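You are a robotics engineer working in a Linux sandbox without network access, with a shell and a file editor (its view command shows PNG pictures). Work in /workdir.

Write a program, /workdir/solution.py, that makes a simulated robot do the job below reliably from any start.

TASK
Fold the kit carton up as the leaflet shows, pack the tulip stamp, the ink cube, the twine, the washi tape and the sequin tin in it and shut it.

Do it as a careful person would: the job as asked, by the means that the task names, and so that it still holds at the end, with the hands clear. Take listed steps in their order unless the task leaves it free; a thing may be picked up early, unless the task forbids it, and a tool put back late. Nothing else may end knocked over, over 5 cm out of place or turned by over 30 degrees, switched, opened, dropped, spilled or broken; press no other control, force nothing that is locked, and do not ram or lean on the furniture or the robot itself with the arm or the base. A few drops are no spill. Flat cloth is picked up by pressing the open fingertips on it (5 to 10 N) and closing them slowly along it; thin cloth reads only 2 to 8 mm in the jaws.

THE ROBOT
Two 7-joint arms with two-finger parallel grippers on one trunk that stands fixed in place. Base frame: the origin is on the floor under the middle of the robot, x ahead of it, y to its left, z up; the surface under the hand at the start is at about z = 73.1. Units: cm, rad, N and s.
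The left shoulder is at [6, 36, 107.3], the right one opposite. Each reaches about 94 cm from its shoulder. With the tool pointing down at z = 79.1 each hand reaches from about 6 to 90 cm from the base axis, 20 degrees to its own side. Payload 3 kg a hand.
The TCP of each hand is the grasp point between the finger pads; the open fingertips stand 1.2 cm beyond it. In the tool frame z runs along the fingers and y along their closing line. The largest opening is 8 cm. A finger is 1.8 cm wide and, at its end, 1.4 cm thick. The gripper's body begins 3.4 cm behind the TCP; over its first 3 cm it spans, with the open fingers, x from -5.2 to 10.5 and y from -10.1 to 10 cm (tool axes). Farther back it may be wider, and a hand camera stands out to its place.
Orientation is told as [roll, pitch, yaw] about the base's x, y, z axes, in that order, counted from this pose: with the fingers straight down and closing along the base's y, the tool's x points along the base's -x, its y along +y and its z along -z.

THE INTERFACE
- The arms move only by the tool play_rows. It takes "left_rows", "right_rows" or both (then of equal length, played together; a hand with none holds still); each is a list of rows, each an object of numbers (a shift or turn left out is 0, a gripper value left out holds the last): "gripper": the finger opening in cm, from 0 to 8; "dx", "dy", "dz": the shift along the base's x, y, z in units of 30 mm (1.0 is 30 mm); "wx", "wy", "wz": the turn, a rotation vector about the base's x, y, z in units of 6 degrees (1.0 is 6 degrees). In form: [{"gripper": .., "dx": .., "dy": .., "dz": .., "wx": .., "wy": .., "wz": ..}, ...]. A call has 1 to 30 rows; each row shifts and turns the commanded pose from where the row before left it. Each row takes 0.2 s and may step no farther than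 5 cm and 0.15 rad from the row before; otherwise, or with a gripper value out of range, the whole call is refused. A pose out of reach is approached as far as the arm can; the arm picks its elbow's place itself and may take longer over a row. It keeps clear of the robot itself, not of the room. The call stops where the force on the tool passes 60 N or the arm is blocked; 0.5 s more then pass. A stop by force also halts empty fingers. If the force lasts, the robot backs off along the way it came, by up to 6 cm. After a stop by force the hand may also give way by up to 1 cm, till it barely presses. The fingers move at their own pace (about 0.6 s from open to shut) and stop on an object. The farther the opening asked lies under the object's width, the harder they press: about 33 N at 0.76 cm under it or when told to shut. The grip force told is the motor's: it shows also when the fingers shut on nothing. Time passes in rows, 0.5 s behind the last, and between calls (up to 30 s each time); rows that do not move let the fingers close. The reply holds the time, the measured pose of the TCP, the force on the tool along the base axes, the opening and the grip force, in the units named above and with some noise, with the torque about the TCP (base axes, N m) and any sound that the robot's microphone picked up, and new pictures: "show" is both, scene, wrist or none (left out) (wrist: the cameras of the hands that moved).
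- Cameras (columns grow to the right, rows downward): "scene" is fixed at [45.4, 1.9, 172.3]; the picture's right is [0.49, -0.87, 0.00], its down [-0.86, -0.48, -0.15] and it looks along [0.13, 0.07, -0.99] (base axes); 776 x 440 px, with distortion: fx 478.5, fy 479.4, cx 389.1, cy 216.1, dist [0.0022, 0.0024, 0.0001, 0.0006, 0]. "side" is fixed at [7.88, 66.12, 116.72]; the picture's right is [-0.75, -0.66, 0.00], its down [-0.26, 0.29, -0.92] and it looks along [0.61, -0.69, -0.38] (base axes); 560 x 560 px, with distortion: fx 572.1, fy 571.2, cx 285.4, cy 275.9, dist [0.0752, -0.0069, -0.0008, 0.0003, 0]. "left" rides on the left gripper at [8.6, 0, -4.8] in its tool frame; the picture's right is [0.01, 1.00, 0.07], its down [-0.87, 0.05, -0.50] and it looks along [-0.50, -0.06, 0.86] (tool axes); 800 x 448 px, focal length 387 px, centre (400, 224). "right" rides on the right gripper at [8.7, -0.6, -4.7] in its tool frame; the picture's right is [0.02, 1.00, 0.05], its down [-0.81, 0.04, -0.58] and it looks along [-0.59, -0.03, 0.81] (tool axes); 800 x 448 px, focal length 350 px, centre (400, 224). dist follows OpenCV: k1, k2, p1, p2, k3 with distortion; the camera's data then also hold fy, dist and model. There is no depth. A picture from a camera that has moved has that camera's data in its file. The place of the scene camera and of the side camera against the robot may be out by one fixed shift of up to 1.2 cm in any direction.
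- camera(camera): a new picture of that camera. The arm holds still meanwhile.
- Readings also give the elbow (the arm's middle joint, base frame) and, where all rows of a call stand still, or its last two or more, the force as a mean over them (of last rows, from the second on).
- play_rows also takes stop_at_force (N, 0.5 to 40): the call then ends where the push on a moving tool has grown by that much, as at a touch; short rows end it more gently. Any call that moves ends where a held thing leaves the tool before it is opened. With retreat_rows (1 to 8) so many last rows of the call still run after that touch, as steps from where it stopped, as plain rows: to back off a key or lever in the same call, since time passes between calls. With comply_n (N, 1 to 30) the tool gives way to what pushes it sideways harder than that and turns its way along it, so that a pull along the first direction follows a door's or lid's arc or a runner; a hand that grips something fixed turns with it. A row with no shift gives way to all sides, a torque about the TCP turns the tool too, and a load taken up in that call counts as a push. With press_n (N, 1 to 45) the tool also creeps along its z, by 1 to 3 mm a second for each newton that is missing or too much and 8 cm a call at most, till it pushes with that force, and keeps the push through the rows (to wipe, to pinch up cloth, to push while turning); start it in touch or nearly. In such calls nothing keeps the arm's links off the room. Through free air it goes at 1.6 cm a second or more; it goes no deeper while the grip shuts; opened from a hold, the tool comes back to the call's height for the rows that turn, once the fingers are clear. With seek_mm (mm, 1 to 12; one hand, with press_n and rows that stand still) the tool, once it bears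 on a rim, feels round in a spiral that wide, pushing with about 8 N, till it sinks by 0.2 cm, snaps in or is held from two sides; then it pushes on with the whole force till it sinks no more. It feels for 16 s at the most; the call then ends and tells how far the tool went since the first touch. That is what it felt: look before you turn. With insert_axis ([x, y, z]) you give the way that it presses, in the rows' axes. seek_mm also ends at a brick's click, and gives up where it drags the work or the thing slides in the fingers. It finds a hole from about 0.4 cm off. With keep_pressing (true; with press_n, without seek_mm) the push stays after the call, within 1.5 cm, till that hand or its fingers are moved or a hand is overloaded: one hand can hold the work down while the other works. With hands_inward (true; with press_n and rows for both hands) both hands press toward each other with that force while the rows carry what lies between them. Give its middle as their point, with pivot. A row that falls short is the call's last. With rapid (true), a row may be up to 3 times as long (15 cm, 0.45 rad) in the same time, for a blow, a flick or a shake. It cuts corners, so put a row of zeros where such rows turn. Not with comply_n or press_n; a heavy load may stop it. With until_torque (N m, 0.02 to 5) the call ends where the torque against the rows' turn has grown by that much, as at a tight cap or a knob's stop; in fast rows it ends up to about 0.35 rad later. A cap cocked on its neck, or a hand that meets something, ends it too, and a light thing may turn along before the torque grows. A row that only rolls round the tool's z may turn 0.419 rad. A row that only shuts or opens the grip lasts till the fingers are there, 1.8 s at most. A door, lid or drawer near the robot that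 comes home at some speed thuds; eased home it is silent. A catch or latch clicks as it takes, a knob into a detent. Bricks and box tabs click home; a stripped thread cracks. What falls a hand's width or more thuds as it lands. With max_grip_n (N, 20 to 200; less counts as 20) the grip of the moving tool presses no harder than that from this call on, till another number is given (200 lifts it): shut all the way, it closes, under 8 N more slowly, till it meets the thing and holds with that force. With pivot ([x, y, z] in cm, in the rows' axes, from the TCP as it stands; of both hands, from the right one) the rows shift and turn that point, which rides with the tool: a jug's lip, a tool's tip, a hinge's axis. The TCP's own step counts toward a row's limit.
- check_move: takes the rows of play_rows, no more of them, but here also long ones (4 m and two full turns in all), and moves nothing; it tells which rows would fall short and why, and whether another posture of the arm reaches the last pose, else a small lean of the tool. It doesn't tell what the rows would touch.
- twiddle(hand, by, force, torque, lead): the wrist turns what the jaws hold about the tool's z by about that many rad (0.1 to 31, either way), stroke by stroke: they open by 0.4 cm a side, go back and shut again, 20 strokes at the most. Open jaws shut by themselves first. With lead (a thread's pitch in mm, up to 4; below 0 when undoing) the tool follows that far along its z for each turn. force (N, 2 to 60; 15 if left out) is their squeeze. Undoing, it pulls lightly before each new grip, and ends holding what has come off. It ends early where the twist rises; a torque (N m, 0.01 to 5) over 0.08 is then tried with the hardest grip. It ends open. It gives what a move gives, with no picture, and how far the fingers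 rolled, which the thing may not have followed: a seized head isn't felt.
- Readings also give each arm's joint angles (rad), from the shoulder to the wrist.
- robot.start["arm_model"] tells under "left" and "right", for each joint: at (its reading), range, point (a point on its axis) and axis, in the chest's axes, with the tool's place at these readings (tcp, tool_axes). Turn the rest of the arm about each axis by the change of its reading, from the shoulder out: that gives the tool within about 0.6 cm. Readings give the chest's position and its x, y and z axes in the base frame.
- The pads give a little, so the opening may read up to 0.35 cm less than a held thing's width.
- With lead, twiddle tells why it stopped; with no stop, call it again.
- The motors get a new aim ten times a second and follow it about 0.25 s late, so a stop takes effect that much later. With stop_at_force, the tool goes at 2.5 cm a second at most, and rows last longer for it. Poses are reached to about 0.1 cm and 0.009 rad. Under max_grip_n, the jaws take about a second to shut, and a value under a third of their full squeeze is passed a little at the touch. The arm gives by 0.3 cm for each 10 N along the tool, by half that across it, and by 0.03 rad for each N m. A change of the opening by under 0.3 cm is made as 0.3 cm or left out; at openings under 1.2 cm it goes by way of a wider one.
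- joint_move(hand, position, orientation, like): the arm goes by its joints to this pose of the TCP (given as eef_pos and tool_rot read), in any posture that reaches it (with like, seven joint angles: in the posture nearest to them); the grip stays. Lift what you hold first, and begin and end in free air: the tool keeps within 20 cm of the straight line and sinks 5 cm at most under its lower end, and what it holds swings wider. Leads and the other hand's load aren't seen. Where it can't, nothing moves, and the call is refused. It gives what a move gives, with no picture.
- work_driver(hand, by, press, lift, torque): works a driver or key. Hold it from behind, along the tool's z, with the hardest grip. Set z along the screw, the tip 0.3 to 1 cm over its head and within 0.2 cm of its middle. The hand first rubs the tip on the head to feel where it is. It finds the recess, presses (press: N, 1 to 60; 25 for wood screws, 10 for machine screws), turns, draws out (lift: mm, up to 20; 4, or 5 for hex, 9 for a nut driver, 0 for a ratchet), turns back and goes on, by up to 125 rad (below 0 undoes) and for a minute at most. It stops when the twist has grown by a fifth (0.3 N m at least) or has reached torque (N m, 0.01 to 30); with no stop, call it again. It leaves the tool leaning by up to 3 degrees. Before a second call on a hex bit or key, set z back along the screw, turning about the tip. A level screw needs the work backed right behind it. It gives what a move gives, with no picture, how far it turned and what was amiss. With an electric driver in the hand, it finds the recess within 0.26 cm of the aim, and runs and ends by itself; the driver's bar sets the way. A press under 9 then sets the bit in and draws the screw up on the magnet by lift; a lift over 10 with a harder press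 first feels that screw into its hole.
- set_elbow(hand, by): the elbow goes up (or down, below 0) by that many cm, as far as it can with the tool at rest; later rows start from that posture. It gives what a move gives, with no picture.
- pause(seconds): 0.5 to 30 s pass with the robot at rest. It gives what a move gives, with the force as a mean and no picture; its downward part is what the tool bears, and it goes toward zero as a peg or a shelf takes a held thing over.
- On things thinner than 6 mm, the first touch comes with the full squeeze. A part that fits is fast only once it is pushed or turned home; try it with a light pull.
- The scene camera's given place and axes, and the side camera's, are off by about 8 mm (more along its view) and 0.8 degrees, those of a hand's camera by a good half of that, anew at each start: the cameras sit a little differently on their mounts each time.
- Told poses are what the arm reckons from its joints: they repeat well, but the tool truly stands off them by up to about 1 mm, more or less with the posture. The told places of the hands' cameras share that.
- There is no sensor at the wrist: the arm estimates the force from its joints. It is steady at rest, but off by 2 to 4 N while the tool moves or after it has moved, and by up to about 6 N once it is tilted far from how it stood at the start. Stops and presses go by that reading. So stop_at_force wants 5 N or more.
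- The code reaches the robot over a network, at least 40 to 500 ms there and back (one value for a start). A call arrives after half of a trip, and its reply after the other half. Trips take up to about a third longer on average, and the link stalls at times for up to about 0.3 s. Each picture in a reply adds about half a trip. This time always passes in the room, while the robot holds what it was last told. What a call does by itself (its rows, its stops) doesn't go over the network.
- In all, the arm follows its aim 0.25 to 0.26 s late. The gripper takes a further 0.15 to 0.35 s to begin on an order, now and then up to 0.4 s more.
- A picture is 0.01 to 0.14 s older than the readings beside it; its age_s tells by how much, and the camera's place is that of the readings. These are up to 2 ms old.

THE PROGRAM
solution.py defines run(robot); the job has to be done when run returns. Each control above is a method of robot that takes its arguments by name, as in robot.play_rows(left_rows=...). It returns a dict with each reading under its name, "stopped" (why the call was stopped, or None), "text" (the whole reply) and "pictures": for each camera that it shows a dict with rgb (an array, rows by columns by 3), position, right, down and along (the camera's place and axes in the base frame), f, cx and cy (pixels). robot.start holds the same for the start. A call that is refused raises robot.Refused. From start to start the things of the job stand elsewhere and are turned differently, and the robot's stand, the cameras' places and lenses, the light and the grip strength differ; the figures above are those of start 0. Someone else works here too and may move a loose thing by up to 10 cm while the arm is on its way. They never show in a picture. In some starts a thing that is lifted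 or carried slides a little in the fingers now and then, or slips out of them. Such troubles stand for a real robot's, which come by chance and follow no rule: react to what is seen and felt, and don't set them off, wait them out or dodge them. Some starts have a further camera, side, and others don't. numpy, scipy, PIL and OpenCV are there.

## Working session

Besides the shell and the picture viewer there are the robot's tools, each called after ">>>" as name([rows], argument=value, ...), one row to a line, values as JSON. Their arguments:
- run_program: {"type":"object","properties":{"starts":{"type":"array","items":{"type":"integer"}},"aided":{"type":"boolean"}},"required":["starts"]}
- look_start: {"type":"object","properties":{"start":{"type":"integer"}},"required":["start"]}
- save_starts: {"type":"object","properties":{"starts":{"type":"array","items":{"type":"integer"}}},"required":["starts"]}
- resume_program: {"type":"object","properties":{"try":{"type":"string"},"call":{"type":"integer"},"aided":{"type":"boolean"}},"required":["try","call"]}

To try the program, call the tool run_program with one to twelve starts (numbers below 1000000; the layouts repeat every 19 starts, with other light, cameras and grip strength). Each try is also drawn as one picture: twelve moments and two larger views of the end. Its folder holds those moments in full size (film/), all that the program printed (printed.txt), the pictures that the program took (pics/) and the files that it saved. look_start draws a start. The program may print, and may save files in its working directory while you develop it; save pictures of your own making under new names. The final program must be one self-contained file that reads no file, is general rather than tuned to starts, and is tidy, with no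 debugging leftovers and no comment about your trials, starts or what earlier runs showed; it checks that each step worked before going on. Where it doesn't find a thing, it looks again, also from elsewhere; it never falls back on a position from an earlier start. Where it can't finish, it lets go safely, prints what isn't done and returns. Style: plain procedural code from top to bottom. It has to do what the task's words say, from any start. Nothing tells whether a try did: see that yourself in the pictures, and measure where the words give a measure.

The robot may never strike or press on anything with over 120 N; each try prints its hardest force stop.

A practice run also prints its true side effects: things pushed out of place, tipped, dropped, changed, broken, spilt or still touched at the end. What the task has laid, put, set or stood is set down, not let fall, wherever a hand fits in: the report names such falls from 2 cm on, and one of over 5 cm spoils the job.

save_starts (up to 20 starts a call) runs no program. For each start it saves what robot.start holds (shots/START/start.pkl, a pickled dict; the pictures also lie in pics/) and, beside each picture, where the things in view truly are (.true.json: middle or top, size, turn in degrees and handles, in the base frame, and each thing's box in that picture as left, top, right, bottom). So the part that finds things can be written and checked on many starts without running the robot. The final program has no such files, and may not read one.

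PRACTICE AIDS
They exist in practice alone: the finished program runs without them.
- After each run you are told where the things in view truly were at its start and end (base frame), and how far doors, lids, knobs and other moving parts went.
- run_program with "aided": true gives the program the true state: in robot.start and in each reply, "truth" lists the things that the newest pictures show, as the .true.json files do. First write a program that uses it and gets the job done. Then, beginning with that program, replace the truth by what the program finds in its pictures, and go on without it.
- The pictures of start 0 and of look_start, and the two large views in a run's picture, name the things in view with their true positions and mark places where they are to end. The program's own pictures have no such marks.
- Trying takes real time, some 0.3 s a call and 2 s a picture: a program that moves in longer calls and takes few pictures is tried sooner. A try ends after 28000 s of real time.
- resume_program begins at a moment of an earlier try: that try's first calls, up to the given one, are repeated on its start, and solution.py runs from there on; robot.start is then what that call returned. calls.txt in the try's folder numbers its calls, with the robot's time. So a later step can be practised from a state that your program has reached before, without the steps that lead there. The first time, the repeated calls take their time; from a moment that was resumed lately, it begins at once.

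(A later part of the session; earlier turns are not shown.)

```bash
cd /workdir && cat dev/p3.py dev/p4.py
```

```text
# ---------------------------------------------------------------- moving and looking

def tool(yaw, pitch=0, roll=0):
    """Axes of a hand. Yaw turns the side opposite its camera away from x, and pitch leans the hand to that side."""
    return rot(yaw * Z) @ rot(pitch * Y) @ rot(roll * X) @ DOWN


def heading(hand, axes):
    """The yaw of a hand, counted within the range of its wrist."""
    return wrap(np.degrees(np.arctan2(-axes[0, 1], axes[1, 1])) + 60 * HANDS[hand]) - 60 * HANDS[hand]


def local(place, axes, opening):
    """A waypoint of the base frame in the carton's frame."""
    origin, turn = frame()
    return (place - origin) @ turn, turn.T @ axes, opening


def measured(hand):
    axes = Rotation.from_euler('xyz', job.reply[hand + '_tool_rot']).as_matrix() @ DOWN
    return vec(*job.reply[hand + '_eef_pos']), axes


def turn_between(old, new):
    return Rotation.from_matrix(new @ old.T).as_rotvec(degrees=True)


def note(reply):
    job.reply = reply
    job.clicks += ' '.join(re.findall('heard:.*', reply['text'])).count('click')


def dwell(seconds=9):
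    """Keep still, so that a crease sets."""
    note(job.robot.pause(seconds=seconds))


def move(ways, step=3, turn=7, hold=1, **options):
    """Lead each hand through its waypoints (place, axes, opening), both in step."""
    origin, axes = frame()
    paths = {hand: [job.aim[hand]] for hand in HANDS}
    for i in range(max(map(len, ways.values()))):
        legs = {}
        for hand, path in paths.items():
            goal = ways[hand][i] if i < len(ways.get(hand, ())) else local(*path[-1])
            legs[hand] = origin + axes @ goal[0] - path[-1][0], turn_between(path[-1][1], axes @ goal[1]), goal[2]
        count = 1 + int(max(max(np.linalg.norm(s) / step, np.linalg.norm(t) / turn) for s, t, _ in legs.values()))
        for hand, (shift, twist, opening) in legs.items():
            place, held, _ = paths[hand][-1]
            paths[hand] += [(place + f * shift, rot(f * twist) @ held, opening) for f in np.linspace(0, 1, count + 1)[1:]]
    paths = {hand: path[1:] + path[-1:] * hold for hand, path in paths.items()}
    hands, stops = list(ways), 0
    while paths['left']:
        rows = {}
        for hand in hands:
            path = [job.aim[hand]] + paths[hand][:30]
            rows[hand + '_rows'] = [dict(zip(('dx', 'dy', 'dz', 'wx', 'wy', 'wz', 'gripper'), map(float, (
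                *(b[0] - a[0]) / 3, *turn_between(a[1], b[1]) / 6, np.clip(b[2], 0, 8))))) for a, b in zip(path, path[1:])]
            job.aim[hand] = path[-1]
        note(job.robot.play_rows(**rows, **options))
        done, why = 30, job.reply['stopped']
        if why:
            job.aim = {hand: (*measured(hand), job.aim[hand][2]) for hand in HANDS}
            hands, stops, row = HANDS, stops + 1, re.search(r'row (\d+)', why)
            if 'stop_at_force' in options:
                return
            if 'left the tool' not in why or job.held or stops > 5:
                raise Trouble(why)
            done = int(row[1]) - 1 if row else 0    # card that slides out of the jaws is no reason to stop
        paths = {hand: path[done:] for hand, path in paths.items()}
    for hand in ways:
        if np.linalg.norm(measured(hand)[0] - job.aim[hand][0]) > 2.5:
            job.aim[hand] = (*measured(hand), job.aim[hand][2])
            raise Trouble(f'the {hand} arm fell short')


def go(hand, *way, **options):
    move({hand: way}, **options)


def nudge(hand, shift=0, opening=None, **options):
    place, axes, last = local(*job.aim[hand])
    go(hand, (place + shift, axes, last if opening is None else opening), **options)


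def lift(hand, height=13):
    """Ease a hand off what it touches and raise it to this height."""
    place, axes, opening = local(*job.aim[hand])
    if place[2] < height - 2:
        go(hand, *[(place + rise * Z, axes, opening) for rise in (.5, 1, 1.5, 2, height - place[2])])
    if np.linalg.norm(measured(hand)[0] - job.aim[hand][0]) > .4:
        job.aim[hand] = (*measured(hand), opening)


def room_for(places, axes):
    """How far a hand stays from anything large with its TCP at these places of the base frame."""
    bulges = vec([0, 0, 0], [-5.2, 0, -5], [-3, 10, -5], [3, 10, -5], [-3, -10, -5], [3, -10, -5], [10.5, 0, -6],
                 [0, 5, -5], [0, -5, -5], [5, 0, -12], [-5, 0, -12])
    return sample(job.room, cells(places[:, None, :2] + (bulges @ axes.T)[:, :2]), 99).min(1)


def travel(hand, place, axes, opening, height=22):
    """Go up, across and down to a pose of the base frame, over whatever stands in the way."""
    start, old, _ = job.aim[hand]
    yaws = heading(hand, old), heading(hand, axes)
    tilt = turn_between(rot((yaws[1] - yaws[0]) * Z) @ old, axes)
    way = [(start + f * (place - start), rot(f * tilt) @ rot(f * (yaws[1] - yaws[0]) * Z) @ old)
           for f in np.linspace(0, 1, 9)]
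    if min(room_for(at[None], held)[0] for at, held in way) < 1.5:
        height = max(height, 16)
    lift(hand, height)
    way = [(vec(*at[:2], max(at[2], job.state['z'] + height)), held) for at, held in way] + [(place, axes)]
    go(hand, *[local(at, held, opening) for at, held in way], step=4, hold=2)


def come(hand, place, axes, opening):
    """Travel to a pose of the carton's frame."""
    origin, turn = frame()
    travel(hand, origin + turn @ place, turn @ axes, opening)


def park(**swings):
    """Take hands out of the way and out of the scene camera's view, with their elbows swung so far out (rad)."""
    for hand, swing in (swings or dict.fromkeys(HANDS, 0)).items():
        place = vec(40, 52 * HANDS[hand], 106)
        posture = vec(-.19, -.54, -.23, 2.62, -.14, 1.05, -.32) + swing * vec(-.8, 0, .75, 0, .45, 0, -.35)
        if np.linalg.norm(job.aim[hand][0] - place) > 3:
            travel(hand, place, tool(0), 8)
        if abs(posture - job.reply[hand + '_joint angles'])[::2].max() > .12:
            note(job.robot.joint_move(hand=hand, position=place.tolist(), orientation=[0, 0, 0], like=posture.tolist()))
            job.aim[hand] = (*measured(hand), 8)


def snap(camera):
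    return {**job.robot.camera(camera=camera)['pictures'][camera], 'name': camera}


def view(hand, point, axes, distance):
    """A picture from a hand's camera, aimed at a point of the table (base frame)."""
    place, along = job.mounts[hand]
    travel(hand, vec(*point[:2], job.state['z']) - axes @ (place + distance * along), axes, 8)
    return snap(hand)


def look(hand, *panels):
    """Bring the carton's pose and angles up to date. These panels may stand at any angle."""
    pictures = [snap(hand), snap('scene')]
    loose = [name for name in PANELS if name in panels or job.state[name] and name not in job.locked]
    spread = {'x': 1, 'y': 1, 'yaw': 3, **dict.fromkeys(loose, 6)}
    state, seen = fit(pictures, job.state, spread)
    elsewhere = fit(pictures, search(pictures[1], job.state['yaw'] + np.arange(-40, 41, 8)), spread)
    if elsewhere[1] > 1.2 * seen + 5:
        state, seen = elsewhere
    for name in panels:
        trials = [{**state, name: angle} for angle in range(-50 * ('ear' in name.split()), 101, 5)]
        scores = [sum((p['card'] * silhouette(p, trial)).sum() for p in pictures) - 3 * abs(trial[name] - state[name])
                  for trial in trials]
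        state, seen = max((state, seen), fit(pictures, trials[np.argmax(scores)], spread), key=lambda found: found[1])
    if seen < 15:
        raise Trouble('the carton was not seen')
    job.state = state
    debug_look(seen, pictures)  #D


# ---------------------------------------------------------------- finding everything

def middle(state):
    """The middle of the flat blank in the base frame."""
    origin, axes = frame(state)
    return origin + axes @ (7.3 * Y)


def find_things(pictures, names):
    """Take the best sighting of each of these things in the pictures."""
    sightings = [spot_things(picture, (32, -55), (98, 66)) for picture in pictures]
    for name in names:
        job.things.pop(name, None)
    for _, name, i in sorted([(-found[name].score, name, i) for i, found in enumerate(sightings) for name in found]):
        apart = all(np.linalg.norm(sightings[i][name].at - other.at) > 2.5 for other in job.things.values())
        if name in names and name not in job.things and apart:
            job.things[name] = sightings[i][name]


def look_for(names):
    """Search the table for these things, from other places each time that one is missing."""
    for ahead, aside in ((78, 16), (58, 20), (80, 28)):
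        pictures = []
        for hand, side in HANDS.items():
            park()
            pictures.append(view(hand, (ahead, aside * side), tool(0, 10), 42))
        park()
        find_things(pictures + [snap('scene')], names)
        if all(name in job.things and job.things[name].score > .65 for name in names):
            break
    missing = [name for name in names if name not in job.things]
    if missing:
        raise Trouble('not found: ' + ', '.join(missing))


def survey():
    """Find the blank, the errors of the cameras' mounts, the table, the things and the table's height."""
    pictures = [snap('scene')]
    pose = {'x': 2, 'y': 2, 'yaw': 4}
    job.state = search(pictures[0], range(0, 360, 4))
    reverse = search(pictures[0], job.state['yaw'] + np.arange(168, 193, 4))
    job.state = max(fit(pictures, job.state, pose), fit(pictures, reverse, pose), key=lambda found: found[1])[0]
    for hand, side in HANDS.items():
        point = middle(job.state) + 8 * side * Y
        pictures += [view(hand, point - 6 * X, tool(0, 25), 42), view(hand, point + 8 * X, tool(0, 5), 40),
                     view(hand, point, tool(-70 * side, 10), 30), view(hand, point, tool(0, 10), 22)]
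        park()
    mounts = {(camera, i): .8 if camera == 'scene' else .4 for camera in ('scene', *HANDS) for i in range(6)}
    rough, reaches = job.state, (3, 2, 2, 1, 1, .5, .5, .25, .15, .15)
    job.state, seen = fit(pictures, rough, {**pose, **mounts, 'z': 1.5}, reaches)
    if seen < 70:
        raise Trouble('the blank was not found')
    map_table(pictures)
    look_for(THINGS)
    for thing in job.things.values():
        job.bare |= np.linalg.norm(PLAN - thing.at, axis=-1) < 4
    origin, axes = frame()
    spot = max((origin + y * axes[:, 1] for y in (0, 5, 10)),
               key=lambda at: min([9] + [np.linalg.norm(at[:2] - thing.at) for thing in job.things.values()]))
    travel('left', spot + 14 * Z, tool(0), 0)
    place, axes, _ = local(spot, tool(0), 0)
    look('left')
    go('left', (place + 14 * Z, axes, 0), (place + 3.2 * Z, axes, 0), hold=2)
    go('left', (place, axes, 0), step=.15, stop_at_force=8)
    height, touched = measured('left')[0][2] - TIP - CARD - .06, job.reply['stopped']
    lift('left')
    if not touched or abs(height - job.state['z']) > 1:
        raise Trouble('the table was not felt where it was seen')
    state = fit(pictures, {**rough, 'z': height}, {**pose, **mounts}, reaches)[0]
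    job.state = {**state, **{key: job.state[key] for key in pose}}
    look('left')
    job.pictures = pictures  #D


# ---------------------------------------------------------------- handling the things

def overreach(hand, places, axes):
    """By how much the arm is too short for its TCP to be at these places of the base frame."""
    to_flange = places - 21 * axes[:, 2] - job.shoulders[hand]
    along = to_flange @ axes[:, 2]
    return np.hypot(along, np.sqrt((to_flange ** 2).sum(-1) - along ** 2) - 8.8) - 71.3


def grip_place(at, axes):
    """Where the TCP goes so that the fingertips hold a thing at this point, clear of the table."""
    return np.insert(at, 2, job.state['z'] + .8 + .15 * abs(axes[2, 0]), -1) - axes[:, 2] * (.6, .6, TIP)


def grip_faults(hand, thing, places, axes, width, spare=0):
    """A measure of how much reach and room a hand lacks to grip a thing at each of these places."""
    others = vec((999, 999), *[other.at for other in job.things.values() if other is not thing])
    fingers = places[:, None, :2] + np.outer((-1, -.7, .7, 1), (width / 2 + 2) * axes[:2, 1])
    crowding = 3.8 - np.linalg.norm(fingers[:, :, None] - others, axis=-1).min((1, 2))
    room = room_for(places, axes) - 2 * spare
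    return vec(5 * (overreach(hand, places, axes) + spare), -room, (2 - room) / 6, crowding + spare / 2).clip(0).sum(0)


def plan_grip(name):
    """The easiest grip on a thing: hand, axes and width. The hand leans only to reach farther."""
    thing, grips = job.things[name], []
    for hand, side in HANDS.items():
        ahead, aside = thing.at - job.shoulders[hand][:2]
        for turn in range(-420, 421, 15):
            twist = side * (thing.yaw + turn - np.degrees(np.arctan2(aside, ahead)))
            skew = abs(wrap(turn, 90)) * (len(thing.size) - 1)
            if skew > 15 or not -185 < twist < 90:
                continue
            width = thing.size[0 if abs(wrap(turn, 180)) > 45 else -1]
            for pitch in (0, -10, -18, 20, 33):
                axes = tool(thing.yaw + turn, pitch)
                faults = grip_faults(hand, thing, grip_place(thing.at[None], axes), axes, width)[0]
                cost = abs(twist) / 10 + np.hypot(ahead, aside) / 2 + skew + abs(pitch) + 20 * bool(pitch)
                grips.append((cost + 60 * faults, hand, axes, width))
    return min(grips, key=lambda grip: grip[0])[1:]


def pick_up(name):
    """Look at a thing from close by and take it. Gives the hand and its axes."""
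    park()
    for _ in range(5):
        hand, axes, width = plan_grip(name)
        at = job.things[name].at
        park(**{other: 0 for other in HANDS if other != hand})
        travel(hand, grip_place(at, axes) + 12 * Z, axes, 8)
        found = spot_things(snap(hand), at - 14, at + 14)
        debug_found(name, hand, axes, found)  #D
        job.things.update({key: thing for key, thing in found.items() if thing.score > (.55 if key == name else .8)})
        if job.things[name].at is at:
            look_for([name])
        elif np.linalg.norm(job.things[name].at - at) < 2.5 and plan_grip(name)[0] == hand:
            break
    else:
        raise Trouble(f'the {name} was not seen clearly')
    hand, axes, width = plan_grip(name)
    place = grip_place(job.things[name].at, axes)
    travel(hand, place + 4 * Z, axes, width + 2.4, 12)
    go(hand, local(place, axes, width + 2.4), step=.6)
    nudge(hand, opening=0, hold=5, max_grip_n=25)
    if not -.8 < job.reply[hand + '_finger_gap'] - width < 1.2:
        raise Trouble(f'the {name} was not gripped')
    job.held = SimpleNamespace(name=name, origin=(hand, place, axes))
    return hand, axes


def release(hand):
    """Let go of a thing, and feel just above it that it doesn't cling to a pad."""
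    place, axes, _ = local(*job.aim[hand])
    opening = job.reply[hand + '_finger_gap'] + 1
    for _ in range(8):
        go(hand, (place + .1 * Z, axes, opening), hold=3)
        go(hand, (place + 1.8 * Z, axes, opening))
        nudge(hand, opening=0, hold=4)
        if job.reply[hand + '_finger_gap'] < 1.4:
            break
        go(hand, (place + .1 * Z, axes, 0), (place - .3 * Z, axes, opening), step=.3, hold=3)
        dwell()
    nudge(hand, opening=opening, max_grip_n=200)


def set_down(hand, place, axes):
    """Carry the held thing to this pose of the TCP (base frame) and let go if it rests there. Tells whether it did."""
    travel(hand, place + 7 * Z, axes, 0, 9)
    go(hand, local(place + .8 * Z, axes, 0), step=1, hold=2)
    go(hand, local(place - .9 * Z, axes, 0), step=.15, stop_at_force=7)
    rests = bool(job.reply['stopped'])
    if job.reply[hand + '_finger_gap'] < 1.4:
        raise Trouble(f'the {job.held.name} slipped out of the fingers')
    if rests:
        job.things[job.held.name].at = (place + .6 * axes[:, 2])[:2]
        job.held = None
        release(hand)
    lift(hand)
    return rests


def put_aside(hand, axes, taken):
    """Set the held thing down on the nearest bare spot that isn't taken and where it can be gripped upright."""
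    thing = job.things[job.held.name]
    while job.held:
        points = PLAN[(cv2.erode(np.uint8(job.bare), disc(3.5 / COARSE)) > 0) & (job.room > 4) & ~taken]
        for other in job.things.values():
            points = points[(np.linalg.norm(points - other.at, axis=1) > 6) | (other is thing)]
        if not len(points):
            raise Trouble('there is no room on the table')
        spots = []
        for yaw in np.arange(-180, 61, 30) * HANDS[hand]:
            turn = yaw - heading(hand, axes)
            turned = rot(turn * Z) @ axes
            places = grip_place(points[:30000], turned)
            faults = sum(grip_faults(hand, thing, places, held, thing.size[-1], 1) for held in (turned, tool(yaw)))
            costs = np.linalg.norm(places[:, :2] - thing.at, axis=1) + abs(yaw) / 20 + 60 * faults
            spots.append((costs.min(), places[costs.argmin()], turned, turn))
        _, place, axes, turn = min(spots, key=lambda spot: spot[0])
        thing.yaw = wrap(thing.yaw + turn)
        if not set_down(hand, place, axes):
            job.bare &= np.linalg.norm(PLAN - place[:2], axis=-1) > 15


def in_carton(name):
    origin, axes = frame()
    return name in job.things and abs((job.things[name].at - origin[:2]) @ axes[:2, :2]).max() < 7


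def pack():
    """Set the things in the carton in the shape of a cross, where the fingers fit in beside each."""
    slots = {'left': [(0, 0), (-5, 0), (5, 0), (0, -4.8), (0, 5)], 'right': [(0, 0), (0, 5), (0, -4.8), (5, 0), (-5, 0)]}
    for _ in range(12):
        waiting = [name for name in THINGS if not in_carton(name)]
        if not waiting:
            break
        hand, axes = pick_up(max(waiting, key=lambda name: job.things[name].at[1]))
        if axes[2, 2] > -.999:
            put_aside(hand, axes, cv2.dilate(footprint(job.state), disc(13 / COARSE)) > 0)   # to take it upright
            continue
        origin, turn = frame()
        inside = [(job.things[name].at - origin[:2]) @ turn[:2, :2] for name in THINGS if in_carton(name)]
        slot = max(slots[hand], key=lambda at: min([4] + [np.linalg.norm(other - at) for other in inside]))
        axes = tool(-90 * HANDS[hand] if slot[1] else 0)
        travel(hand, origin + turn @ vec(10, 4, 13), turn @ axes, 0, 13)
        set_down(hand, grip_place((origin + turn @ vec(*slot, 0))[:2], DOWN) + (CARD + .05) * Z, turn @ axes)
    park(left=0)
    picture = view('right', frame()[0], frame()[1] @ tool(0, 30), 34)
    found = spot_things(picture, frame()[0][:2] - 10, frame()[0][:2] + 10)
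    debug_found('all', 'right', DOWN, found)  #D
    job.things.update(found)
    if len(found) < len(THINGS):
        look_for(THINGS.keys() - found.keys())
    if not all(map(in_carton, THINGS)):
        raise Trouble('not all things are in the carton')


# ---------------------------------------------------------------- laying the blank out

def work_pose():
    """Where the blank is folded: across the robot along the table's front edge, the flap near its left end."""
    x, y = job.table.corner + job.table.axes @ (13, 36.5)
    return {**job.state, 'x': max(x, 52), 'y': y, 'yaw': job.table.yaw / 2}


def blank_path():
    """Poses that take the blank to its place. In a half turn the lid goes round by the front."""
    goal = work_pose()
    turn = wrap(goal['yaw'] - job.state['yaw'] + 90) - 90
    path = []
    for f in np.linspace(0, 1, 21):
        yaw = job.state['yaw'] + f * turn
        at = middle(job.state) + min(1, f * max(1, abs(turn) / 50)) * (middle(goal) - middle(job.state))
        x, y, _ = at - rot(yaw * Z) @ (7.3 * Y)
        path.append({**job.state, 'x': x, 'y': y, 'yaw': yaw})
    return path


def make_room():
    """Move the things that lie on the blank, in its way, or where the hands will work."""
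    for _ in range(12):
        path = blank_path()
        origin, axes = frame(path[-1])
        taken = (abs((PLAN - origin[:2]) @ axes[:2, :2] - (0, 4)) < (20.5, 35)).all(-1)
        taken |= cv2.dilate(np.max([footprint(state) for state in path], 0), disc(4.5 / COARSE)) > 0
        names = [name for name in THINGS if sample(np.uint8(taken), cells(job.things[name].at[None]))[0]]
        if not names:
            return
        hand, axes = pick_up(max(names, key=lambda name: job.things[name].at[1]))
        put_aside(hand, axes, cv2.dilate(np.uint8(taken), disc(1.5 / COARSE)) > 0)
    raise Trouble('the things are still in the way')


def nest(hand, side, end, path):
    """How shut fingertips sit in a nook of the blank's outline, and for how many poses of the path they can follow.

    The nooks are beside the inner wall (end -1) and between ear and wing (end 1).
    """
    edges = [((7.85, -15.5), (1, 0)), ((10, -14.2), (0, -1))] if end < 0 else [((10.3, 16), (.82, -.57)), ((10, 14.2), (0, 1))]
    points, normals = (vec(*part) * (side, 1) for part in zip(*edges))
    nests = []
    for yaw in range(0, 360, 15 if end < 0 else 90):
        axes = tool(yaw)
        tips = vec(*[axes[:2] @ vec(i * .9, j * 1.4, 0) for i in (1, -1) for j in (1, -1)])
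        place = vec(*np.linalg.solve(normals, (points * normals).sum(1) + (tips @ normals.T).max(0) + .15), TIP + .16)
        track = [(origin + turned @ place, turned @ axes) for origin, turned in map(frame, path)]
        room, short, twist = vec(*[(room_for(at[None], held)[0], overreach(hand, at, held),
                                    abs(heading(hand, held) + 55 * HANDS[hand])) for at, held in track]).T
        count = np.argmin(np.append((room > .5) & (short < 0) & (twist < 120), False))
        cost = (twist + 60 * (3 - room).clip(0))[:count + 1].max() + 40 * bool(yaw % 90) + 40 * (end > 0) * abs(axes[1, 1])
        nests.append(SimpleNamespace(place=place, axes=axes, out=vec(*np.linalg.solve(normals, (.5, .5)), 0),
                                     count=count, cost=cost, aside=vec(*[at[1] for at, _ in track])))
    return min(nests, key=lambda found: (-found.count, found.cost))


def plan_stroke(path):
    """The two opposite nests that take the blank farthest along the path, and the poses it gets through."""
    strokes = []
    for side in (1, -1):
        for end in (1, -1):
            left, right = nest('left', side, end, path), nest('right', -side, -end, path)
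            apart = left.aside - right.aside
            count = min(left.count, right.count, np.argmin(np.append(apart > 11, False)))
            strokes.append((-count, left.cost + right.cost - 3 * apart[:count + 1].min(), {'left': left, 'right': right}))
    count, _, nests = min(strokes, key=lambda stroke: stroke[:2])
    if count > -2:
        raise Trouble('the hands cannot get at the blank')
    return nests, path[:-count]


def lay_out():
    """Slide the blank to its place, caged between the fingertips of both hands."""
    def at_nests(*offsets):
        return {hand: [(n.place + out * n.out + up * Z, n.axes, 0) for out, up in offsets] for hand, n in nests.items()}

    for _ in range(7):
        make_room()
        path = blank_path()
        if abs(path[-1]['yaw'] - path[0]['yaw']) < 4 and np.linalg.norm(frame(path[-1])[0] - frame()[0]) < 1.3:
            return
        nests, path = plan_stroke(path)
        park()
        for hand, n in nests.items():
            come(hand, n.place + n.out + 14 * Z, n.axes, 0)
        look('left')
        if np.linalg.norm(frame()[0] - frame(path[0])[0]) < 1:
            move(at_nests((1, 1)))
            move(at_nests((1, 0), (0, 0)), step=.3)
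            move({hand: [local(origin + axes @ n.place, axes @ n.axes, 0) for origin, axes in map(frame, path)]
                  for hand, n in nests.items()}, step=.8)
            job.state = path[-1]
            move(at_nests((1, 0), (1, 1), (1, 14)))
            look('left')
    raise Trouble('the blank would not slide to its place')
```

```bash
cd /workdir && cat dev/p5.py dev/p6.py; cat dev/dbg.py; cat b.sh x.sh sm.sh lg.sh
```

```text
# ---------------------------------------------------------------- folding

def corner(axes, way):
    """From the TCP to the lowest edge of the shut fingertips, on their side that faces against way."""
    low = min((axes @ vec(i * .85, j * 1.4, TIP) for i in (1, -1) for j in (1, -1)), key=lambda c: c[2] + c @ way)
    return way * (low @ way) + Z * low[2]


def hold_down(hand, x, y, axes, depth=1.2):
    """Press the card on the table with open fingertips."""
    place = vec(x, y, CARD - corner(axes, X)[2])
    go(hand, (vec(x, y, 12), axes, 8), (place + Z, axes, 8))
    go(hand, (place - depth * Z, axes, 8), step=.3, hold=2)


def require(hand, least, *panels):
    """Check that these panels are folded at least so far."""
    look(hand, *panels)
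    for name in panels:
        if job.state[name] < least:
            raise Trouble(f'the {name} stands at only {job.state[name]:.0f} degrees')


def break_crease(hand, name, crease, width, axes, first=24, second=45):
    """Push against a flat panel's edge and lift it by friction, twice, so that it stays a little up."""
    way = PANELS[name][2]
    axes = rot(2 * np.cross(Z, way)) @ axes

    def at(out, height):
        return vec(*crease, height) + out * way - corner(axes, way), axes, 0

    def load(push, force):
        go(hand, at(width + .3, .5), at(width + .2, .03), at(width - push, .03), step=.3)
        for _ in range(3):
            felt = job.reply[hand + '_contact_force'] @ frame()[1] @ way
            if felt > force:
                break
            push += min(.6, (force + 3 - felt) / 14)
            go(hand, at(width - push, .03), step=.3)
        return push

    go(hand, at(width + 1, 11))
    look(hand, name)
    for _ in range(3):
        if job.state[name] > 11:
            return
        go(hand, at(width + 1, 1))
        push = load(.45, 8)
        go(hand, *[at(width * c - push, width * s) for c, s in map(cos_sin, np.linspace(3, first, 8))])
        go(hand, at(width + 1, 1.5), at(width + 1, .6), step=.5)
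        push = load(max(.4, push - .3), 5)
        go(hand, *[at(width * c - push + .14 * s, width * s - .4) for c, s in map(cos_sin, np.linspace(7, second, 12))],
           step=.4)
        job.state[name] = .6 * (second - 15)
        go(hand, at(width + 1, width * cos_sin(second)[1]), at(width + 1, 11), step=1.2)
        look(hand, name)
    require(hand, 9, name)


def fold_over(hand, name, crease, width, axes, angle, tilt):
    """Push a panel over to this angle and keep it there; it springs back to three fifths of that."""
    way = PANELS[name][2]

    def at(out, height):
        tilted = axes @ rot(tilt * np.clip(1.5 * (width - out) / width, 0, 1) * Y)
        return vec(*crease, height) + out * way - corner(tilted, way), tilted, 0

    def behind(angle):
        c, s = cos_sin(angle)
        if angle < 90:
            return at(width * c - .15 * s, max(.3, width * s - .9))
        return at((width - 1) * c - .15 * s, .15 + (width - 1) * s - .05 * c)

    go(hand, at(width + 1, 11))
    look(hand)
    go(hand, at(width + 1, 1.3))
    go(hand, at(width + 1, .3), *map(behind, np.linspace(17, 90, 14)), *map(behind, np.linspace(90, angle, 12)), step=.6)
    dwell()
    job.state[name] = .57 * angle
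    go(hand, *map(behind, np.linspace(angle, 90, 6)), at(1.5, width), at(1.5, 11), step=1.2)


def raise_sides():
    sides = [s for s in ENDS if job.state[ENDS[s] + ' side'] < 70]
    park(left=.5, right=1.4)
    come('left', vec(0, 13, 14), tool(90, 35), 8)
    come('right', vec(-12, -15, 14), tool(90, -20), 0)
    look('right')
    hold_down('left', 0, 2, tool(90, 35))
    for s in sides:
        if job.state[ENDS[s] + ' side'] < 12:
            go('right', (vec(12 * s, -15, 14), tool(90, -20), 0))
            break_crease('right', ENDS[s] + ' side', (8.17 * s, -6.5), WALL, tool(90, -15))
            go('right', (vec(12 * s, -15, 14), tool(90, -20), 0))
    go('right', (vec(-12, -15, 14), tool(90, -20), 0))
    lift('left')
    hold_down('left', -.7, 10.5, tool(0, 5))
    for s in sides:
        fold_over('right', ENDS[s] + ' side', (8.17 * s, -7), WALL, tool(90, -20), 163, -10)
        job.state.update({ENDS[s] + ' front ear': -25, ENDS[s] + ' back ear': -25})     # the floor levers them outward
    go('right', (vec(0, -14, 16), tool(90, -15), 8))
    lift('left')
    require('right', 70, 'near side', 'far side')


def fold_ear(hand, name, side, end):
    """Sweep an ear inward with one finger, then pinch it against its side wall."""
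    def behind(angle, out=0, rise=0):
        c, s = cos_sin(angle)
        ear, face = vec(-side * s, end * c, 0), vec(side * c, end * s, 0)
        c, s = cos_sin(np.clip(angle, 5, 90))
        axes = tool(np.degrees(np.arctan2(-end * s, -side * c)), -10)
        tip = vec(8.17 * side, 8.32 * end, 1.5 + rise) + 3.9 * ear + (.15 + out) * face
        return tip - 4 * vec(-side * s, end * c, 0) - axes @ vec(-.85, 0, TIP), axes, 8

    go(hand, behind(5, 5, 9), behind(5, 5))
    go(hand, *map(behind, np.linspace(5, 133, 20)), step=.8)
    place, axes, _ = behind(133)
    inward = (7.53 * side - place[0]) * X
    go(hand, *[(place + f * inward, axes, 8 - 6.26 * f) for f in np.linspace(.1, 1, 10)], hold=4)
    dwell()
    job.state[name] = 90
    go(hand, (place, axes, 3), *map(behind, (133, 120, 105, 90, 80)), behind(80, rise=9), step=1.5)


def fold_front_ears():
    come('left', vec(0, 18, 13), tool(0, 5), 8)
    come('right', vec(0, -14, 16), tool(90, -15), 8)
    look('right')
    hold_down('left', 0, 18, tool(0, 5))
    for s in (1, -1):
        if job.state[ENDS[s] + ' front ear'] < 60:
            look('right')
            fold_ear('right', ENDS[s] + ' front ear', s, -1)
    go('right', (vec(0, -16, 16), tool(90, -15), 8))
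    lift('left')
    require('right', 60, 'near front ear', 'far front ear')


def fold_back_ears():
    come('right', vec(0, -14, 16), tool(90, -15), 8)
    come('left', vec(-8, 22, 14), tool(0, -10), 8)
    look('right')
    hold_down('right', 0, -12, tool(90, -20))
    for s in (-1, 1):
        if job.state[ENDS[s] + ' back ear'] < 60:
            look('left')
            fold_ear('left', ENDS[s] + ' back ear', s, 1)
    go('left', (vec(0, 20, 16), tool(-45, 0), 8))
    lift('right')
    require('left', 60, 'near back ear', 'far back ear')


def on_front(wall, top, reach):
    """A point on the outside of the inner wall, with the front wall and the wall top at these angles."""
    point = vec(0, -8.68, CARD / 2)
    for angle, length in ((wall, WALL), (wall + min(top - 8, 92), .66), (wall + top, reach)):
        c, s = cos_sin(angle)
        point = point + length * vec(0, -c, s)
    return point - CARD / 2 * vec(0, s, c)


def raise_front():
    def tip_at(point, lean=2):
        axes = tool(0, 0, lean)
        return point - axes @ vec(0, 1.4, TIP), axes, 0

    def behind(wall, top=42):
        point = on_front(wall, top, 4.86) - 1.3 * Z if wall + top < 88 else on_front(wall, top, 3.56)
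        return tip_at(point + .2 * Y, 2 + .35 * max(0, wall - 46))

    come('left', vec(0, 12, 13), tool(0, 5), 8)
    come('right', vec(0, -22, 14), tool(0, 5), 0)
    look('right')
    hold_down('left', -.2, 11.5, tool(0, 5))
    if job.state['front'] < 10:
        break_crease('right', 'top', (0, -13.9), 5.4, tool(0, 5), second=62)
    go('right', tip_at(vec(0, -20.2, 6)), tip_at(vec(0, -20.2, 2)))
    go('right', tip_at(vec(0, -20.2, .7)), *[behind(0, top) for top in (22, 28, 35)],
       *map(behind, np.linspace(3, 91, 22)), step=.7)
    dwell()
    job.state.update(front=54, top=20, inner=3)
    go('right', *[behind(*angles) for angles in np.linspace((90, 42), (45, 18), 8)], tip_at(vec(0, -17, 12)), step=1)
    go('right', (vec(0, -18, 16), tool(0), 6))
    lift('left')
    require('right', 35, 'front')


def lock_front():
    """Roll the inner wall over the ears with the jaws astride the front wall, and press its tabs home."""
    def finger_at(point, opening):
        return point - opening / 2 * Y + TIP * Z, tool(0), opening

    def pushing(first, last, count):
        return [finger_at(on_front(wall, top, 4) - 1.4 * Y, 6) for wall, top in np.linspace(first, last, count)]

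    come('left', vec(0, 19, 13), tool(0, 5), 8)
    come('right', vec(0, -18, 16), tool(0), 6)
    look('right')
    hold_down('left', -.4, 19, tool(0, 5))
    look('right')
    job.clicks = 0
    go('right', (vec(0, -21, 13), tool(0), 6))
    go('right', *pushing((42, 18), (90, 45), 14), *pushing((91, 50), (91, 93), 10), step=.7)
    go('right', *pushing((91, 90), (91, 62), 6), step=.7)
    go('right', *pushing((91, 62), (91, 90), 6), step=.7)
    go('right', *[finger_at(on_front(91, top, reach), 6) for top, reach in np.linspace((93, 2.7), (125, 3.4), 8)])
    go('right', *[finger_at(on_front(90, 125, 3.4), opening) for opening in np.linspace(6, 4, 6)])
    points = [on_front(90, top, reach) for top, reach in np.linspace((125, 3.4), (155, 4.4), 14)]
    go('right', *[finger_at(point, point[1] + 9.13) for point in points], hold=2)
    go('right', *[(vec(0, opening / 2 - 8.87, z), tool(0), opening) for opening, z in np.linspace((3, 2.4), (1.02, 1.9), 8)],
       hold=2)
    go('right', (vec(0, -8.35, 1.4), tool(0), 1.02), step=.3, hold=2)
    go('right', (vec(0, -8.35, 2.6), tool(0), 8), step=.3, hold=3)
    job.state.update({'front': 90, 'top': 82, 'inner': 98, 'near side': 90, 'far side': 90})
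    lift('right', 16)
    lift('left')
    require('right', 80, 'front')
    if not job.clicks:
        raise Trouble('the tabs did not click')
    job.locked = ['near side', 'far side', 'near front ear', 'far front ear', 'front', 'top', 'inner']


def hold_tray():
    """Grip the front wall with the right hand, and draw the tray to where its lid lies between the arms."""
    goal = work_pose()
    come('right', vec(0, -8.35, 14), tool(0), 4)
    look('right', 'back')
    go('right', (vec(0, -8.35, 10), tool(0), 4), (vec(0, -8.35, 3.5), tool(0), 4))
    nudge('right', opening=0, hold=4, max_grip_n=25)
    if not .3 < job.reply['right_finger_gap'] < 1.6:
        raise Trouble('the front wall was not gripped')
    job.state.update(x=goal['x'], y=goal['y'] - 9, yaw=0)
    tip_tray(0)


def tip_tray(angle):
    go('right', (-8.83 * Y + rot(angle * X) @ vec(0, .48, 3.5), tool(0, 0, angle), 0), step=1, turn=2)


def free_tray():
    nudge('right', opening=5, hold=3, max_grip_n=200)
    lift('right', 16)


def on_lid(back, lid, along, inward=0):
    """A point so far along the lid and toward its inner side, with the back wall and the lid at these angles."""
    c, s = cos_sin(back + lid)
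    return vec(0, 8.68, CARD / 2) + WALL * vec(0, *cos_sin(back)) + along * vec(0, c, s) + inward * vec(0, -s, c)


def behind_lid(back, lid, lean, along, away=0):
    """A waypoint with the open fingertips against the outside of the lid."""
    axes, face = tool(90, lean), vec(0, *cos_sin(back + lid + 90))
    return on_lid(back, lid, along, -CARD / 2 - away - .85 * abs(axes[:, 0] @ face)) - TIP * axes[:, 2], axes, 8


def raise_back():
    """Tip the tray so that the lid leaves the table, slip the fingers under it and push the back wall up."""
    lean, along = (62, 14) if job.state['flap'] > 30 else (55, 18.5)
    place, axes, _ = behind_lid(11, 0, lean, along)
    hold_tray()
    come('left', vec(0, 39, 18), tool(90, 20), 8)
    go('left', (vec(0, 39, place[2]), axes, 8))
    tip_tray(14)
    go('left', (place, axes, 8), step=2)
    tip_tray(0)
    go('left', *[behind_lid(*angles, lean, along) for angles in np.linspace((11, 0), (90, 13), 20)])
    dwell()
    job.state['back'] = 35
    go('left', *[behind_lid(*angles, lean, along) for angles in np.linspace((90, 13), (18, 0), 16)],
       behind_lid(18, 0, lean, 25))
    free_tray()
    require('right', 18, 'back')


def lay_lid_back():
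    """Press the lid on the table, where its wings and flap can be creased."""
    axes = tool(90, 20)
    way = [(on_lid(back, 0, 14, CARD / 2) - corner(axes, Y), axes, 8) for back in (*range(50, 4, -4), 4, 3, 2, 1, 0)]
    come('left', vec(0, 24, 23), axes, 8)
    go('left', *way)
    job.state['back'] = 3
    lift('left')


def fold_wings():
    wings = [s for s in ENDS if job.state[ENDS[s] + ' wing'] < 80]
    if job.state['back'] > 15:
        hold_tray()
        lay_lid_back()
        free_tray()
    park(left=.3, right=1)
    come('left', vec(0, 38, 16), tool(0, 5), 0)
    come('right', vec(0, 12, 16), tool(90, -18), 8)
    look('right')
    hold_down('right', 0, 16.3, tool(90, -18), 1.5)
    if job.state['flap'] < 12:
        break_crease('left', 'flap', (0, 30.06), FLAP, tool(0, 5), 27, 50)
    for s in wings[::-1]:
        if job.state[ENDS[s] + ' wing'] < 12:
            go('left', (vec(12 * s, 36, 14), tool(90, 20), 0))
            break_crease('left', ENDS[s] + ' wing', (7.72 * s, 26.3), 4.18, tool(90, 20), 27, 50)
            go('left', (vec(12 * s, 36, 14), tool(90, 20), 0))
    lift('right', 6)
    hold_down('right', 0, 13.6, tool(90, -18))
    for s in wings:
        go('left', (vec(12 * s, 36, 14), tool(90, 20), 0))
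        fold_over('left', ENDS[s] + ' wing', (7.72 * s, 25.5), 4.18, tool(90, 18), 166, 3)
        go('left', (vec(9 * s, 36, 14), tool(90, 20), 0))
    go('left', (vec(0, 36, 18), tool(90, 25), 8))
    lift('right', 16)
    require('left', 80, 'near wing', 'far wing')


def fold_flap():
    come('left', vec(0, 38, 14), tool(0), 0)
    if job.state['flap'] < 10:
        come('right', vec(0, 12, 16), tool(90, -18), 8)
        hold_down('right', 0, 16.3, tool(90, -18), 1.5)
        break_crease('left', 'flap', (0, 30.06), FLAP, tool(0, 5), 27, 50)
        lift('right', 16)
    hold_tray()
    fold_over('left', 'flap', (0, 30.06), FLAP, tool(0, 5), 95, 0)
    go('left', (vec(0, 36, 16), tool(0), 8))
    free_tray()
    look('left', 'back')
    require('left', 35, 'flap')


def shut():
    """The left hand swings the lid over; the right one steers the flap behind the front wall and presses it home."""
    def fingertip_at(point, roll=11, opening=4.4):
        axes = tool(0, 0, roll)
        return point - axes @ vec(0, -opening / 2, TIP), axes, opening

    def on_flap(lid, flap):
        c, s = cos_sin(flap)
        return fingertip_at(on_lid(90, lid, LID + 2.2 * c, 2.2 * s) + CARD / 2 * vec(0, *cos_sin(lid + flap)))

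    def backing(y, z):
        return vec(0, y, z) - tool(90, 55) @ vec(.85, 0, TIP), tool(90, 55), 8

    axes = tool(90, -35)
    edge = vec(0, -9.2, WALL) - TIP * axes[:, 2]
    come('right', vec(0, -10, 18), tool(90, -18), 8)
    look('right', 'back')
    low = np.clip(job.state['back'] - 4, 12, 18)
    come('left', vec(0, 44, 22), tool(90, 20), 8)
    go('left', behind_lid(low, 0, 62, 28))
    go('right', (edge + 3 * Z, axes, 8), (edge + .8 * Z, axes, 8))
    go('right', (edge - .6 * Z, axes, 8), step=.3)
    go('left', behind_lid(low, 0, 62, 14))
    go('left', *[behind_lid(*angles, 60, 14) for angles in np.linspace((low, 0), (90, 10), 20)])
    go('left', *[behind_lid(90, lid, 60, np.interp(lid, (30, 46), (14, 6))) for lid in (10, 15, 20, 25, *range(30, 47, 2))])
    nudge('right', 1.6 * Z, step=.8, hold=0)
    go('right', (vec(0, -15.5, 7.3), tool(90, -27), 8), step=.8)
    go('left', *[behind_lid(90, lid, 68, 6) for lid in np.linspace(46, 66, 6)])
    job.state.update(back=90, lid=63)
    place, axes, opening = on_flap(72, 60)
    go('right', (vec(0, -18, 16), tool(60, -20), opening), (place + vec(0, -4, 6), axes, opening),
       (place + 4 * Z, axes, opening))
    go('right', on_flap(72, 60), step=.7)
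    go('left', behind_lid(90, 66, 68, 6, 2), backing(12, 9), backing(12, 4.4), backing(8.85, 4.4), step=1)
    for first, last in (((72, 60), (72, 85)), ((72, 85), (72, 106)), ((72, 106), (79, 103))):
        go('right', *[on_flap(*angles) for angles in np.linspace(first, last, 6)])
    nudge('right', opening=8, hold=2)
    job.state.update(lid=90, flap=90)
    go('right', fingertip_at(vec(0, -11.5, 6.5), 8, 8), fingertip_at(vec(0, -11.5, 4.5), 8, 8), step=.5)
    dwell(4)
    lift('right', 18)
    go('left', backing(12, 4.4), backing(16, 12), step=1.5)
    park(left=0)
    require('right', 84, 'lid')
    park(right=0)


# ---------------------------------------------------------------- the job

def let_go():
    """Put back what is held, free both hands and lift them clear."""
    if job.held and job.reply[job.held.origin[0] + '_finger_gap'] > 1.4:
        set_down(*job.held.origin)
    job.held = None
    for hand in HANDS:
        if job.aim[hand][2] < 8:
            nudge(hand, opening=job.reply[hand + '_finger_gap'] + 1, hold=3, max_grip_n=200)
    for hand in HANDS:
        lift(hand, 18)


def attempt(step, tries=3):
    """Do a step, and again if it goes wrong. Tells whether it worked."""
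    for _ in range(tries):
        try:
            park()
            step()
            return True
        except (Trouble, job.robot.Refused) as trouble:
            print(f'{step.__name__}: {trouble}')
            debug_trouble(trouble)  #D
        try:
            let_go()
        except (Trouble, job.robot.Refused) as trouble:
            print(f'letting go: {trouble}')
    return False


def run(robot):
    job.robot, job.reply, job.clicks, job.held, job.things, job.locked = robot, robot.start, 0, None, {}, []
    job.state = {'x': 0, 'y': 0, 'yaw': 0, 'z': 73, **dict.fromkeys(PANELS, 0),
                 **{(camera, i): 0 for camera in ('scene', *HANDS) for i in range(6)}}
    job.room = np.full(PLAN.shape[:2], 99, np.float32)
    job.aim, job.mounts, job.shoulders = {}, {}, {}
    for hand in HANDS:
        (place, axes), camera = measured(hand), robot.start['pictures'][hand]
        job.aim[hand] = place, axes, 8
        job.mounts[hand] = (camera['position'] - place) @ axes, camera['along'] @ axes
        job.shoulders[hand] = vec(*robot.start['chest position']) + robot.start['arm_model'][hand]['point'][0]
    steps = [survey, lay_out, raise_sides, fold_front_ears, fold_back_ears, raise_front, lock_front,
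             raise_back, fold_wings, fold_flap, raise_back, pack, shut]
    steps = debug_steps(steps)  #D
    for i, step in enumerate(steps):
        if not attempt(step):
            print('Not done:', ', '.join(left.__name__ for left in steps[i:]))
            return
    print('The carton is folded, packed and shut.')


# ---- development only
import pickle, json, sys, base64, zlib
AB={'left side':'near side','right side':'far side','left front ear':'near front ear','right front ear':'far front ear','left back ear':'near back ear','right back ear':'far back ear','front wall':'front','wall top':'top','inner wall':'inner','back wall':'back','lid':'lid','left lid wing':'near wing','right lid wing':'far wing','lid flap':'flap'}
SH=lambda k:''.join(w[0] for w in k.split()) if ' ' in k else k[:3]
D=SimpleNamespace(truth={},now={},n0=0,troubles=0,last={})
CFG=dict(stop=None,troubles=2,resume=None)
class Halt(BaseException): pass
def log(*a):
    with open('log.txt','a') as f: print(*a,file=f)
def N(): return job.robot._n+D.n0
def take(r):
    D.now={t['name']:t for t in r.get('truth') or []};D.truth.update(D.now)
_note,_snap,_run=note,snap,run
def r1(v,n=1): return ','.join(f'{x:.{n}f}' for x in v)
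def note(reply):
    _note(reply);take(reply);f=sys._getframe(1);who=[]
    while f and f.f_code.co_name not in('attempt','wrapped','run'):
        if f.f_code.co_name not in('move','go','nudge'): who.append(f'{f.f_code.co_name}:{f.f_lineno}')
        f=f.f_back
    o,A=frame();s=f"  n{N()} t{reply['time']:.0f} {'<'.join(who[:2])}"
    for h in HANDS: s+=f" {h[0].upper()}[{r1((measured(h)[0]-o)@A,2)}] F[{r1(reply[h+'_contact_force']@A,0)}] g{reply[h+'_finger_gap']}"
    c=D.now.get('kit carton')
    if c: s+=f" C[{r1((c['centre']-o)@A)}] y{wrap(c['yaw']-job.state['yaw']):.0f} t{c['tilt']}"
    for k,v in AB.items():
        t=D.now.get('kit carton '+k)
        if t and abs(t['now']-D.last.get(k,0))>1.5: s+=f" {SH(v)}={t['now']:.0f}";D.last[k]=t['now']
    for k in THINGS:
        t=D.now.get(k)
        if t and np.linalg.norm(vec(*t['centre'])-D.last.setdefault(k,t['centre']))>.3: s+=f" {k[:4]}[{r1(t['centre']-job.state['z']*Z)}]t{t['tilt']}";D.last[k]=t['centre']
    if reply['stopped']: s+=' STOP:'+reply['stopped'][11:100]
    s+=' '.join(re.findall('heard:.*',reply['text']))
    log(s)
    with open('replies.jsonl','a') as f: print(json.dumps({'n':N(),'who':who,**{k:v for k,v in reply.items() if k not in('pictures','truth')}},default=str),file=f)
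def snap(camera):
    r=job.robot.camera(camera=camera);take(r);return {**r['pictures'][camera],'name':camera,'truth':D.now}
def debug_look(seen,pictures):
    s=f'look n{N()} {sys._getframe(2).f_code.co_name} seen{seen:.0f}';T={k:v for p in pictures for k,v in p['truth'].items()};c=T.get('kit carton');o,A=frame()
    if c: s+=f" err[{r1(((o-c['centre'])@A)[:2],2)}] y{wrap(job.state['yaw']-c['yaw']):.1f}"
    for k,v in AB.items():
        t=T.get('kit carton '+k,{}).get('now')
        if t is not None and abs(t-job.state[v])>(10 if v in('top','inner') else 7): s+=f" !{SH(v)}={job.state[v]:.0f}/{t:.0f}"
        elif abs(job.state[v]-D.last.get(v+'_',0))>5: s+=f" {SH(v)}={job.state[v]:.0f}";D.last[v+'_']=job.state[v]
    log(s)
    with open('looks.jsonl','a') as f: print(json.dumps({'n':N(),'who':sys._getframe(2).f_code.co_name,'truth':T,'state':[[k,float(v)] for k,v in job.state.items()]}),file=f)
def debug_found(name,hand,axes,found):
    log(f'found n{N()}',name,hand,f'yaw{heading(hand,axes):.0f} lean{np.degrees(np.arccos(min(1,-axes[2,2]))):.0f}',*[f"{k[:4]}:{t.score:.2f}"+(f"/{np.linalg.norm(t.at-D.truth[k]['centre'][:2]):.2f}" if k in D.truth else f'@{r1(t.at)}') for k,t in found.items()])
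def debug_trouble(t):
    log(f'TROUBLE n{N()}',str(t)[:150]);D.troubles+=1
    if D.troubles>=CFG['troubles']: raise Halt
def debug_steps(steps):
    take(job.robot.start);first=0
    if CFG['resume']:
        first,D.n0,saved=pickle.loads(zlib.decompress(base64.b64decode(CFG['resume'])));vars(job).update(saved);D.n0-=job.robot._n
    def wrap_step(i,step):
        def wrapped():
            saved={k:v for k,v in vars(job).items() if k not in('robot','reply','pictures')}
            open(f'job{i:02}_{N()}.b64','wb').write(base64.b64encode(zlib.compress(pickle.dumps((i,N(),saved)))))
            log(f"STEP {i} {step.__name__} n{N()} t{job.reply['time']:.0f} at",r1([job.state[k] for k in('x','y','yaw','z')],2))
            if CFG['stop'] in(i,step.__name__): raise Halt
            step()
        wrapped.__name__=step.__name__;return wrapped
    return [wrap_step(i,s) for i,s in enumerate(steps)][first:]
def run(robot):
    if CFG['resume']:
        for h in HANDS: robot.start['pictures'].setdefault(h,{'position':Z,'along':Z})
        robot.start.setdefault('arm_model',{h:{'point':[Z]} for h in HANDS})
    try: _run(robot);log('END',N(),job.reply['time'])
    except Halt: pass
#!/bin/bash
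# dev build: b.sh "stop='x',troubles=1" [job file to resume]
cd /workdir; cat dev/p[1-6].py dev/dbg.py > solution.py; echo "CFG.update($1)" >> solution.py
[ -n "$2" ] && echo "CFG['resume']='$(cat $2)'" >> solution.py
python3 -m py_compile solution.py
#!/bin/bash
# x.sh experiment.py jobfile : runs x() with the job's saved state
./b.sh "" $2; cat $1 >> solution.py; cat >> solution.py <<'F'
_ds=debug_steps
def debug_steps(steps):
    _ds(steps);job.aim={h:(*measured(h),job.reply[h+'_finger_gap'] if job.reply[h+'_grasp_force']<5 else 0) for h in HANDS};x();raise Halt
F
python3 -m py_compile solution.py
#!/bin/bash
# summary of a batch
for d in runs/$1*; do echo "== $d $(grep -c 'look.*break_crease' $d/log.txt) bite-looks; $(tail -1 $d/log.txt | cut -c1-30)"; grep -E "TROUBLE|heard: *[^c ]|STOP" $d/log.txt | grep -v "changed by as much" | sed -E 's/ L\[.*(STOP|heard)/ \1/' | cut -c1-170; python3 - $d <<'F'
import sys,re
for l in open(sys.argv[1]+'/log.txt'):
    m=re.search(r'^look.*err\[(.*?),(.*?)\] y(\S+)',l)
    if m and (max(abs(float(m[1])),abs(float(m[2])))>.33 or abs(float(m[3]))>1.2) or l.startswith('look') and any(abs(int(a)-int(b))>15 for a,b in re.findall(r'!\w+=(-?\d+)/(-?\d+)',l)): print(l.strip()[:150])
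F
done
#!/bin/bash
# lg.sh RUN from to [L|R]: per-call lines, one hand only
awk -v a=$2 -v b=$3 '{for(i=1;i<=4;i++) if($i~/^n[0-9]+$/){n=substr($i,2)+0;break}} n>=a&&n<=b' runs/$1*/log.txt | grep -v "<park\|park:" | sed -E 's/ t[0-9]+ / /; s/<[a-z_]+:[0-9]+//; s/ y-?0 t0//' | case "$4" in L) sed -E 's/ R\[[^]]*\] F\[[^]]*\] g[0-9.-]+//';; R) sed -E 's/ L\[[^]]*\] F\[[^]]*\] g[0-9.-]+//';; *) cat;; esac | cut -c1-190
```

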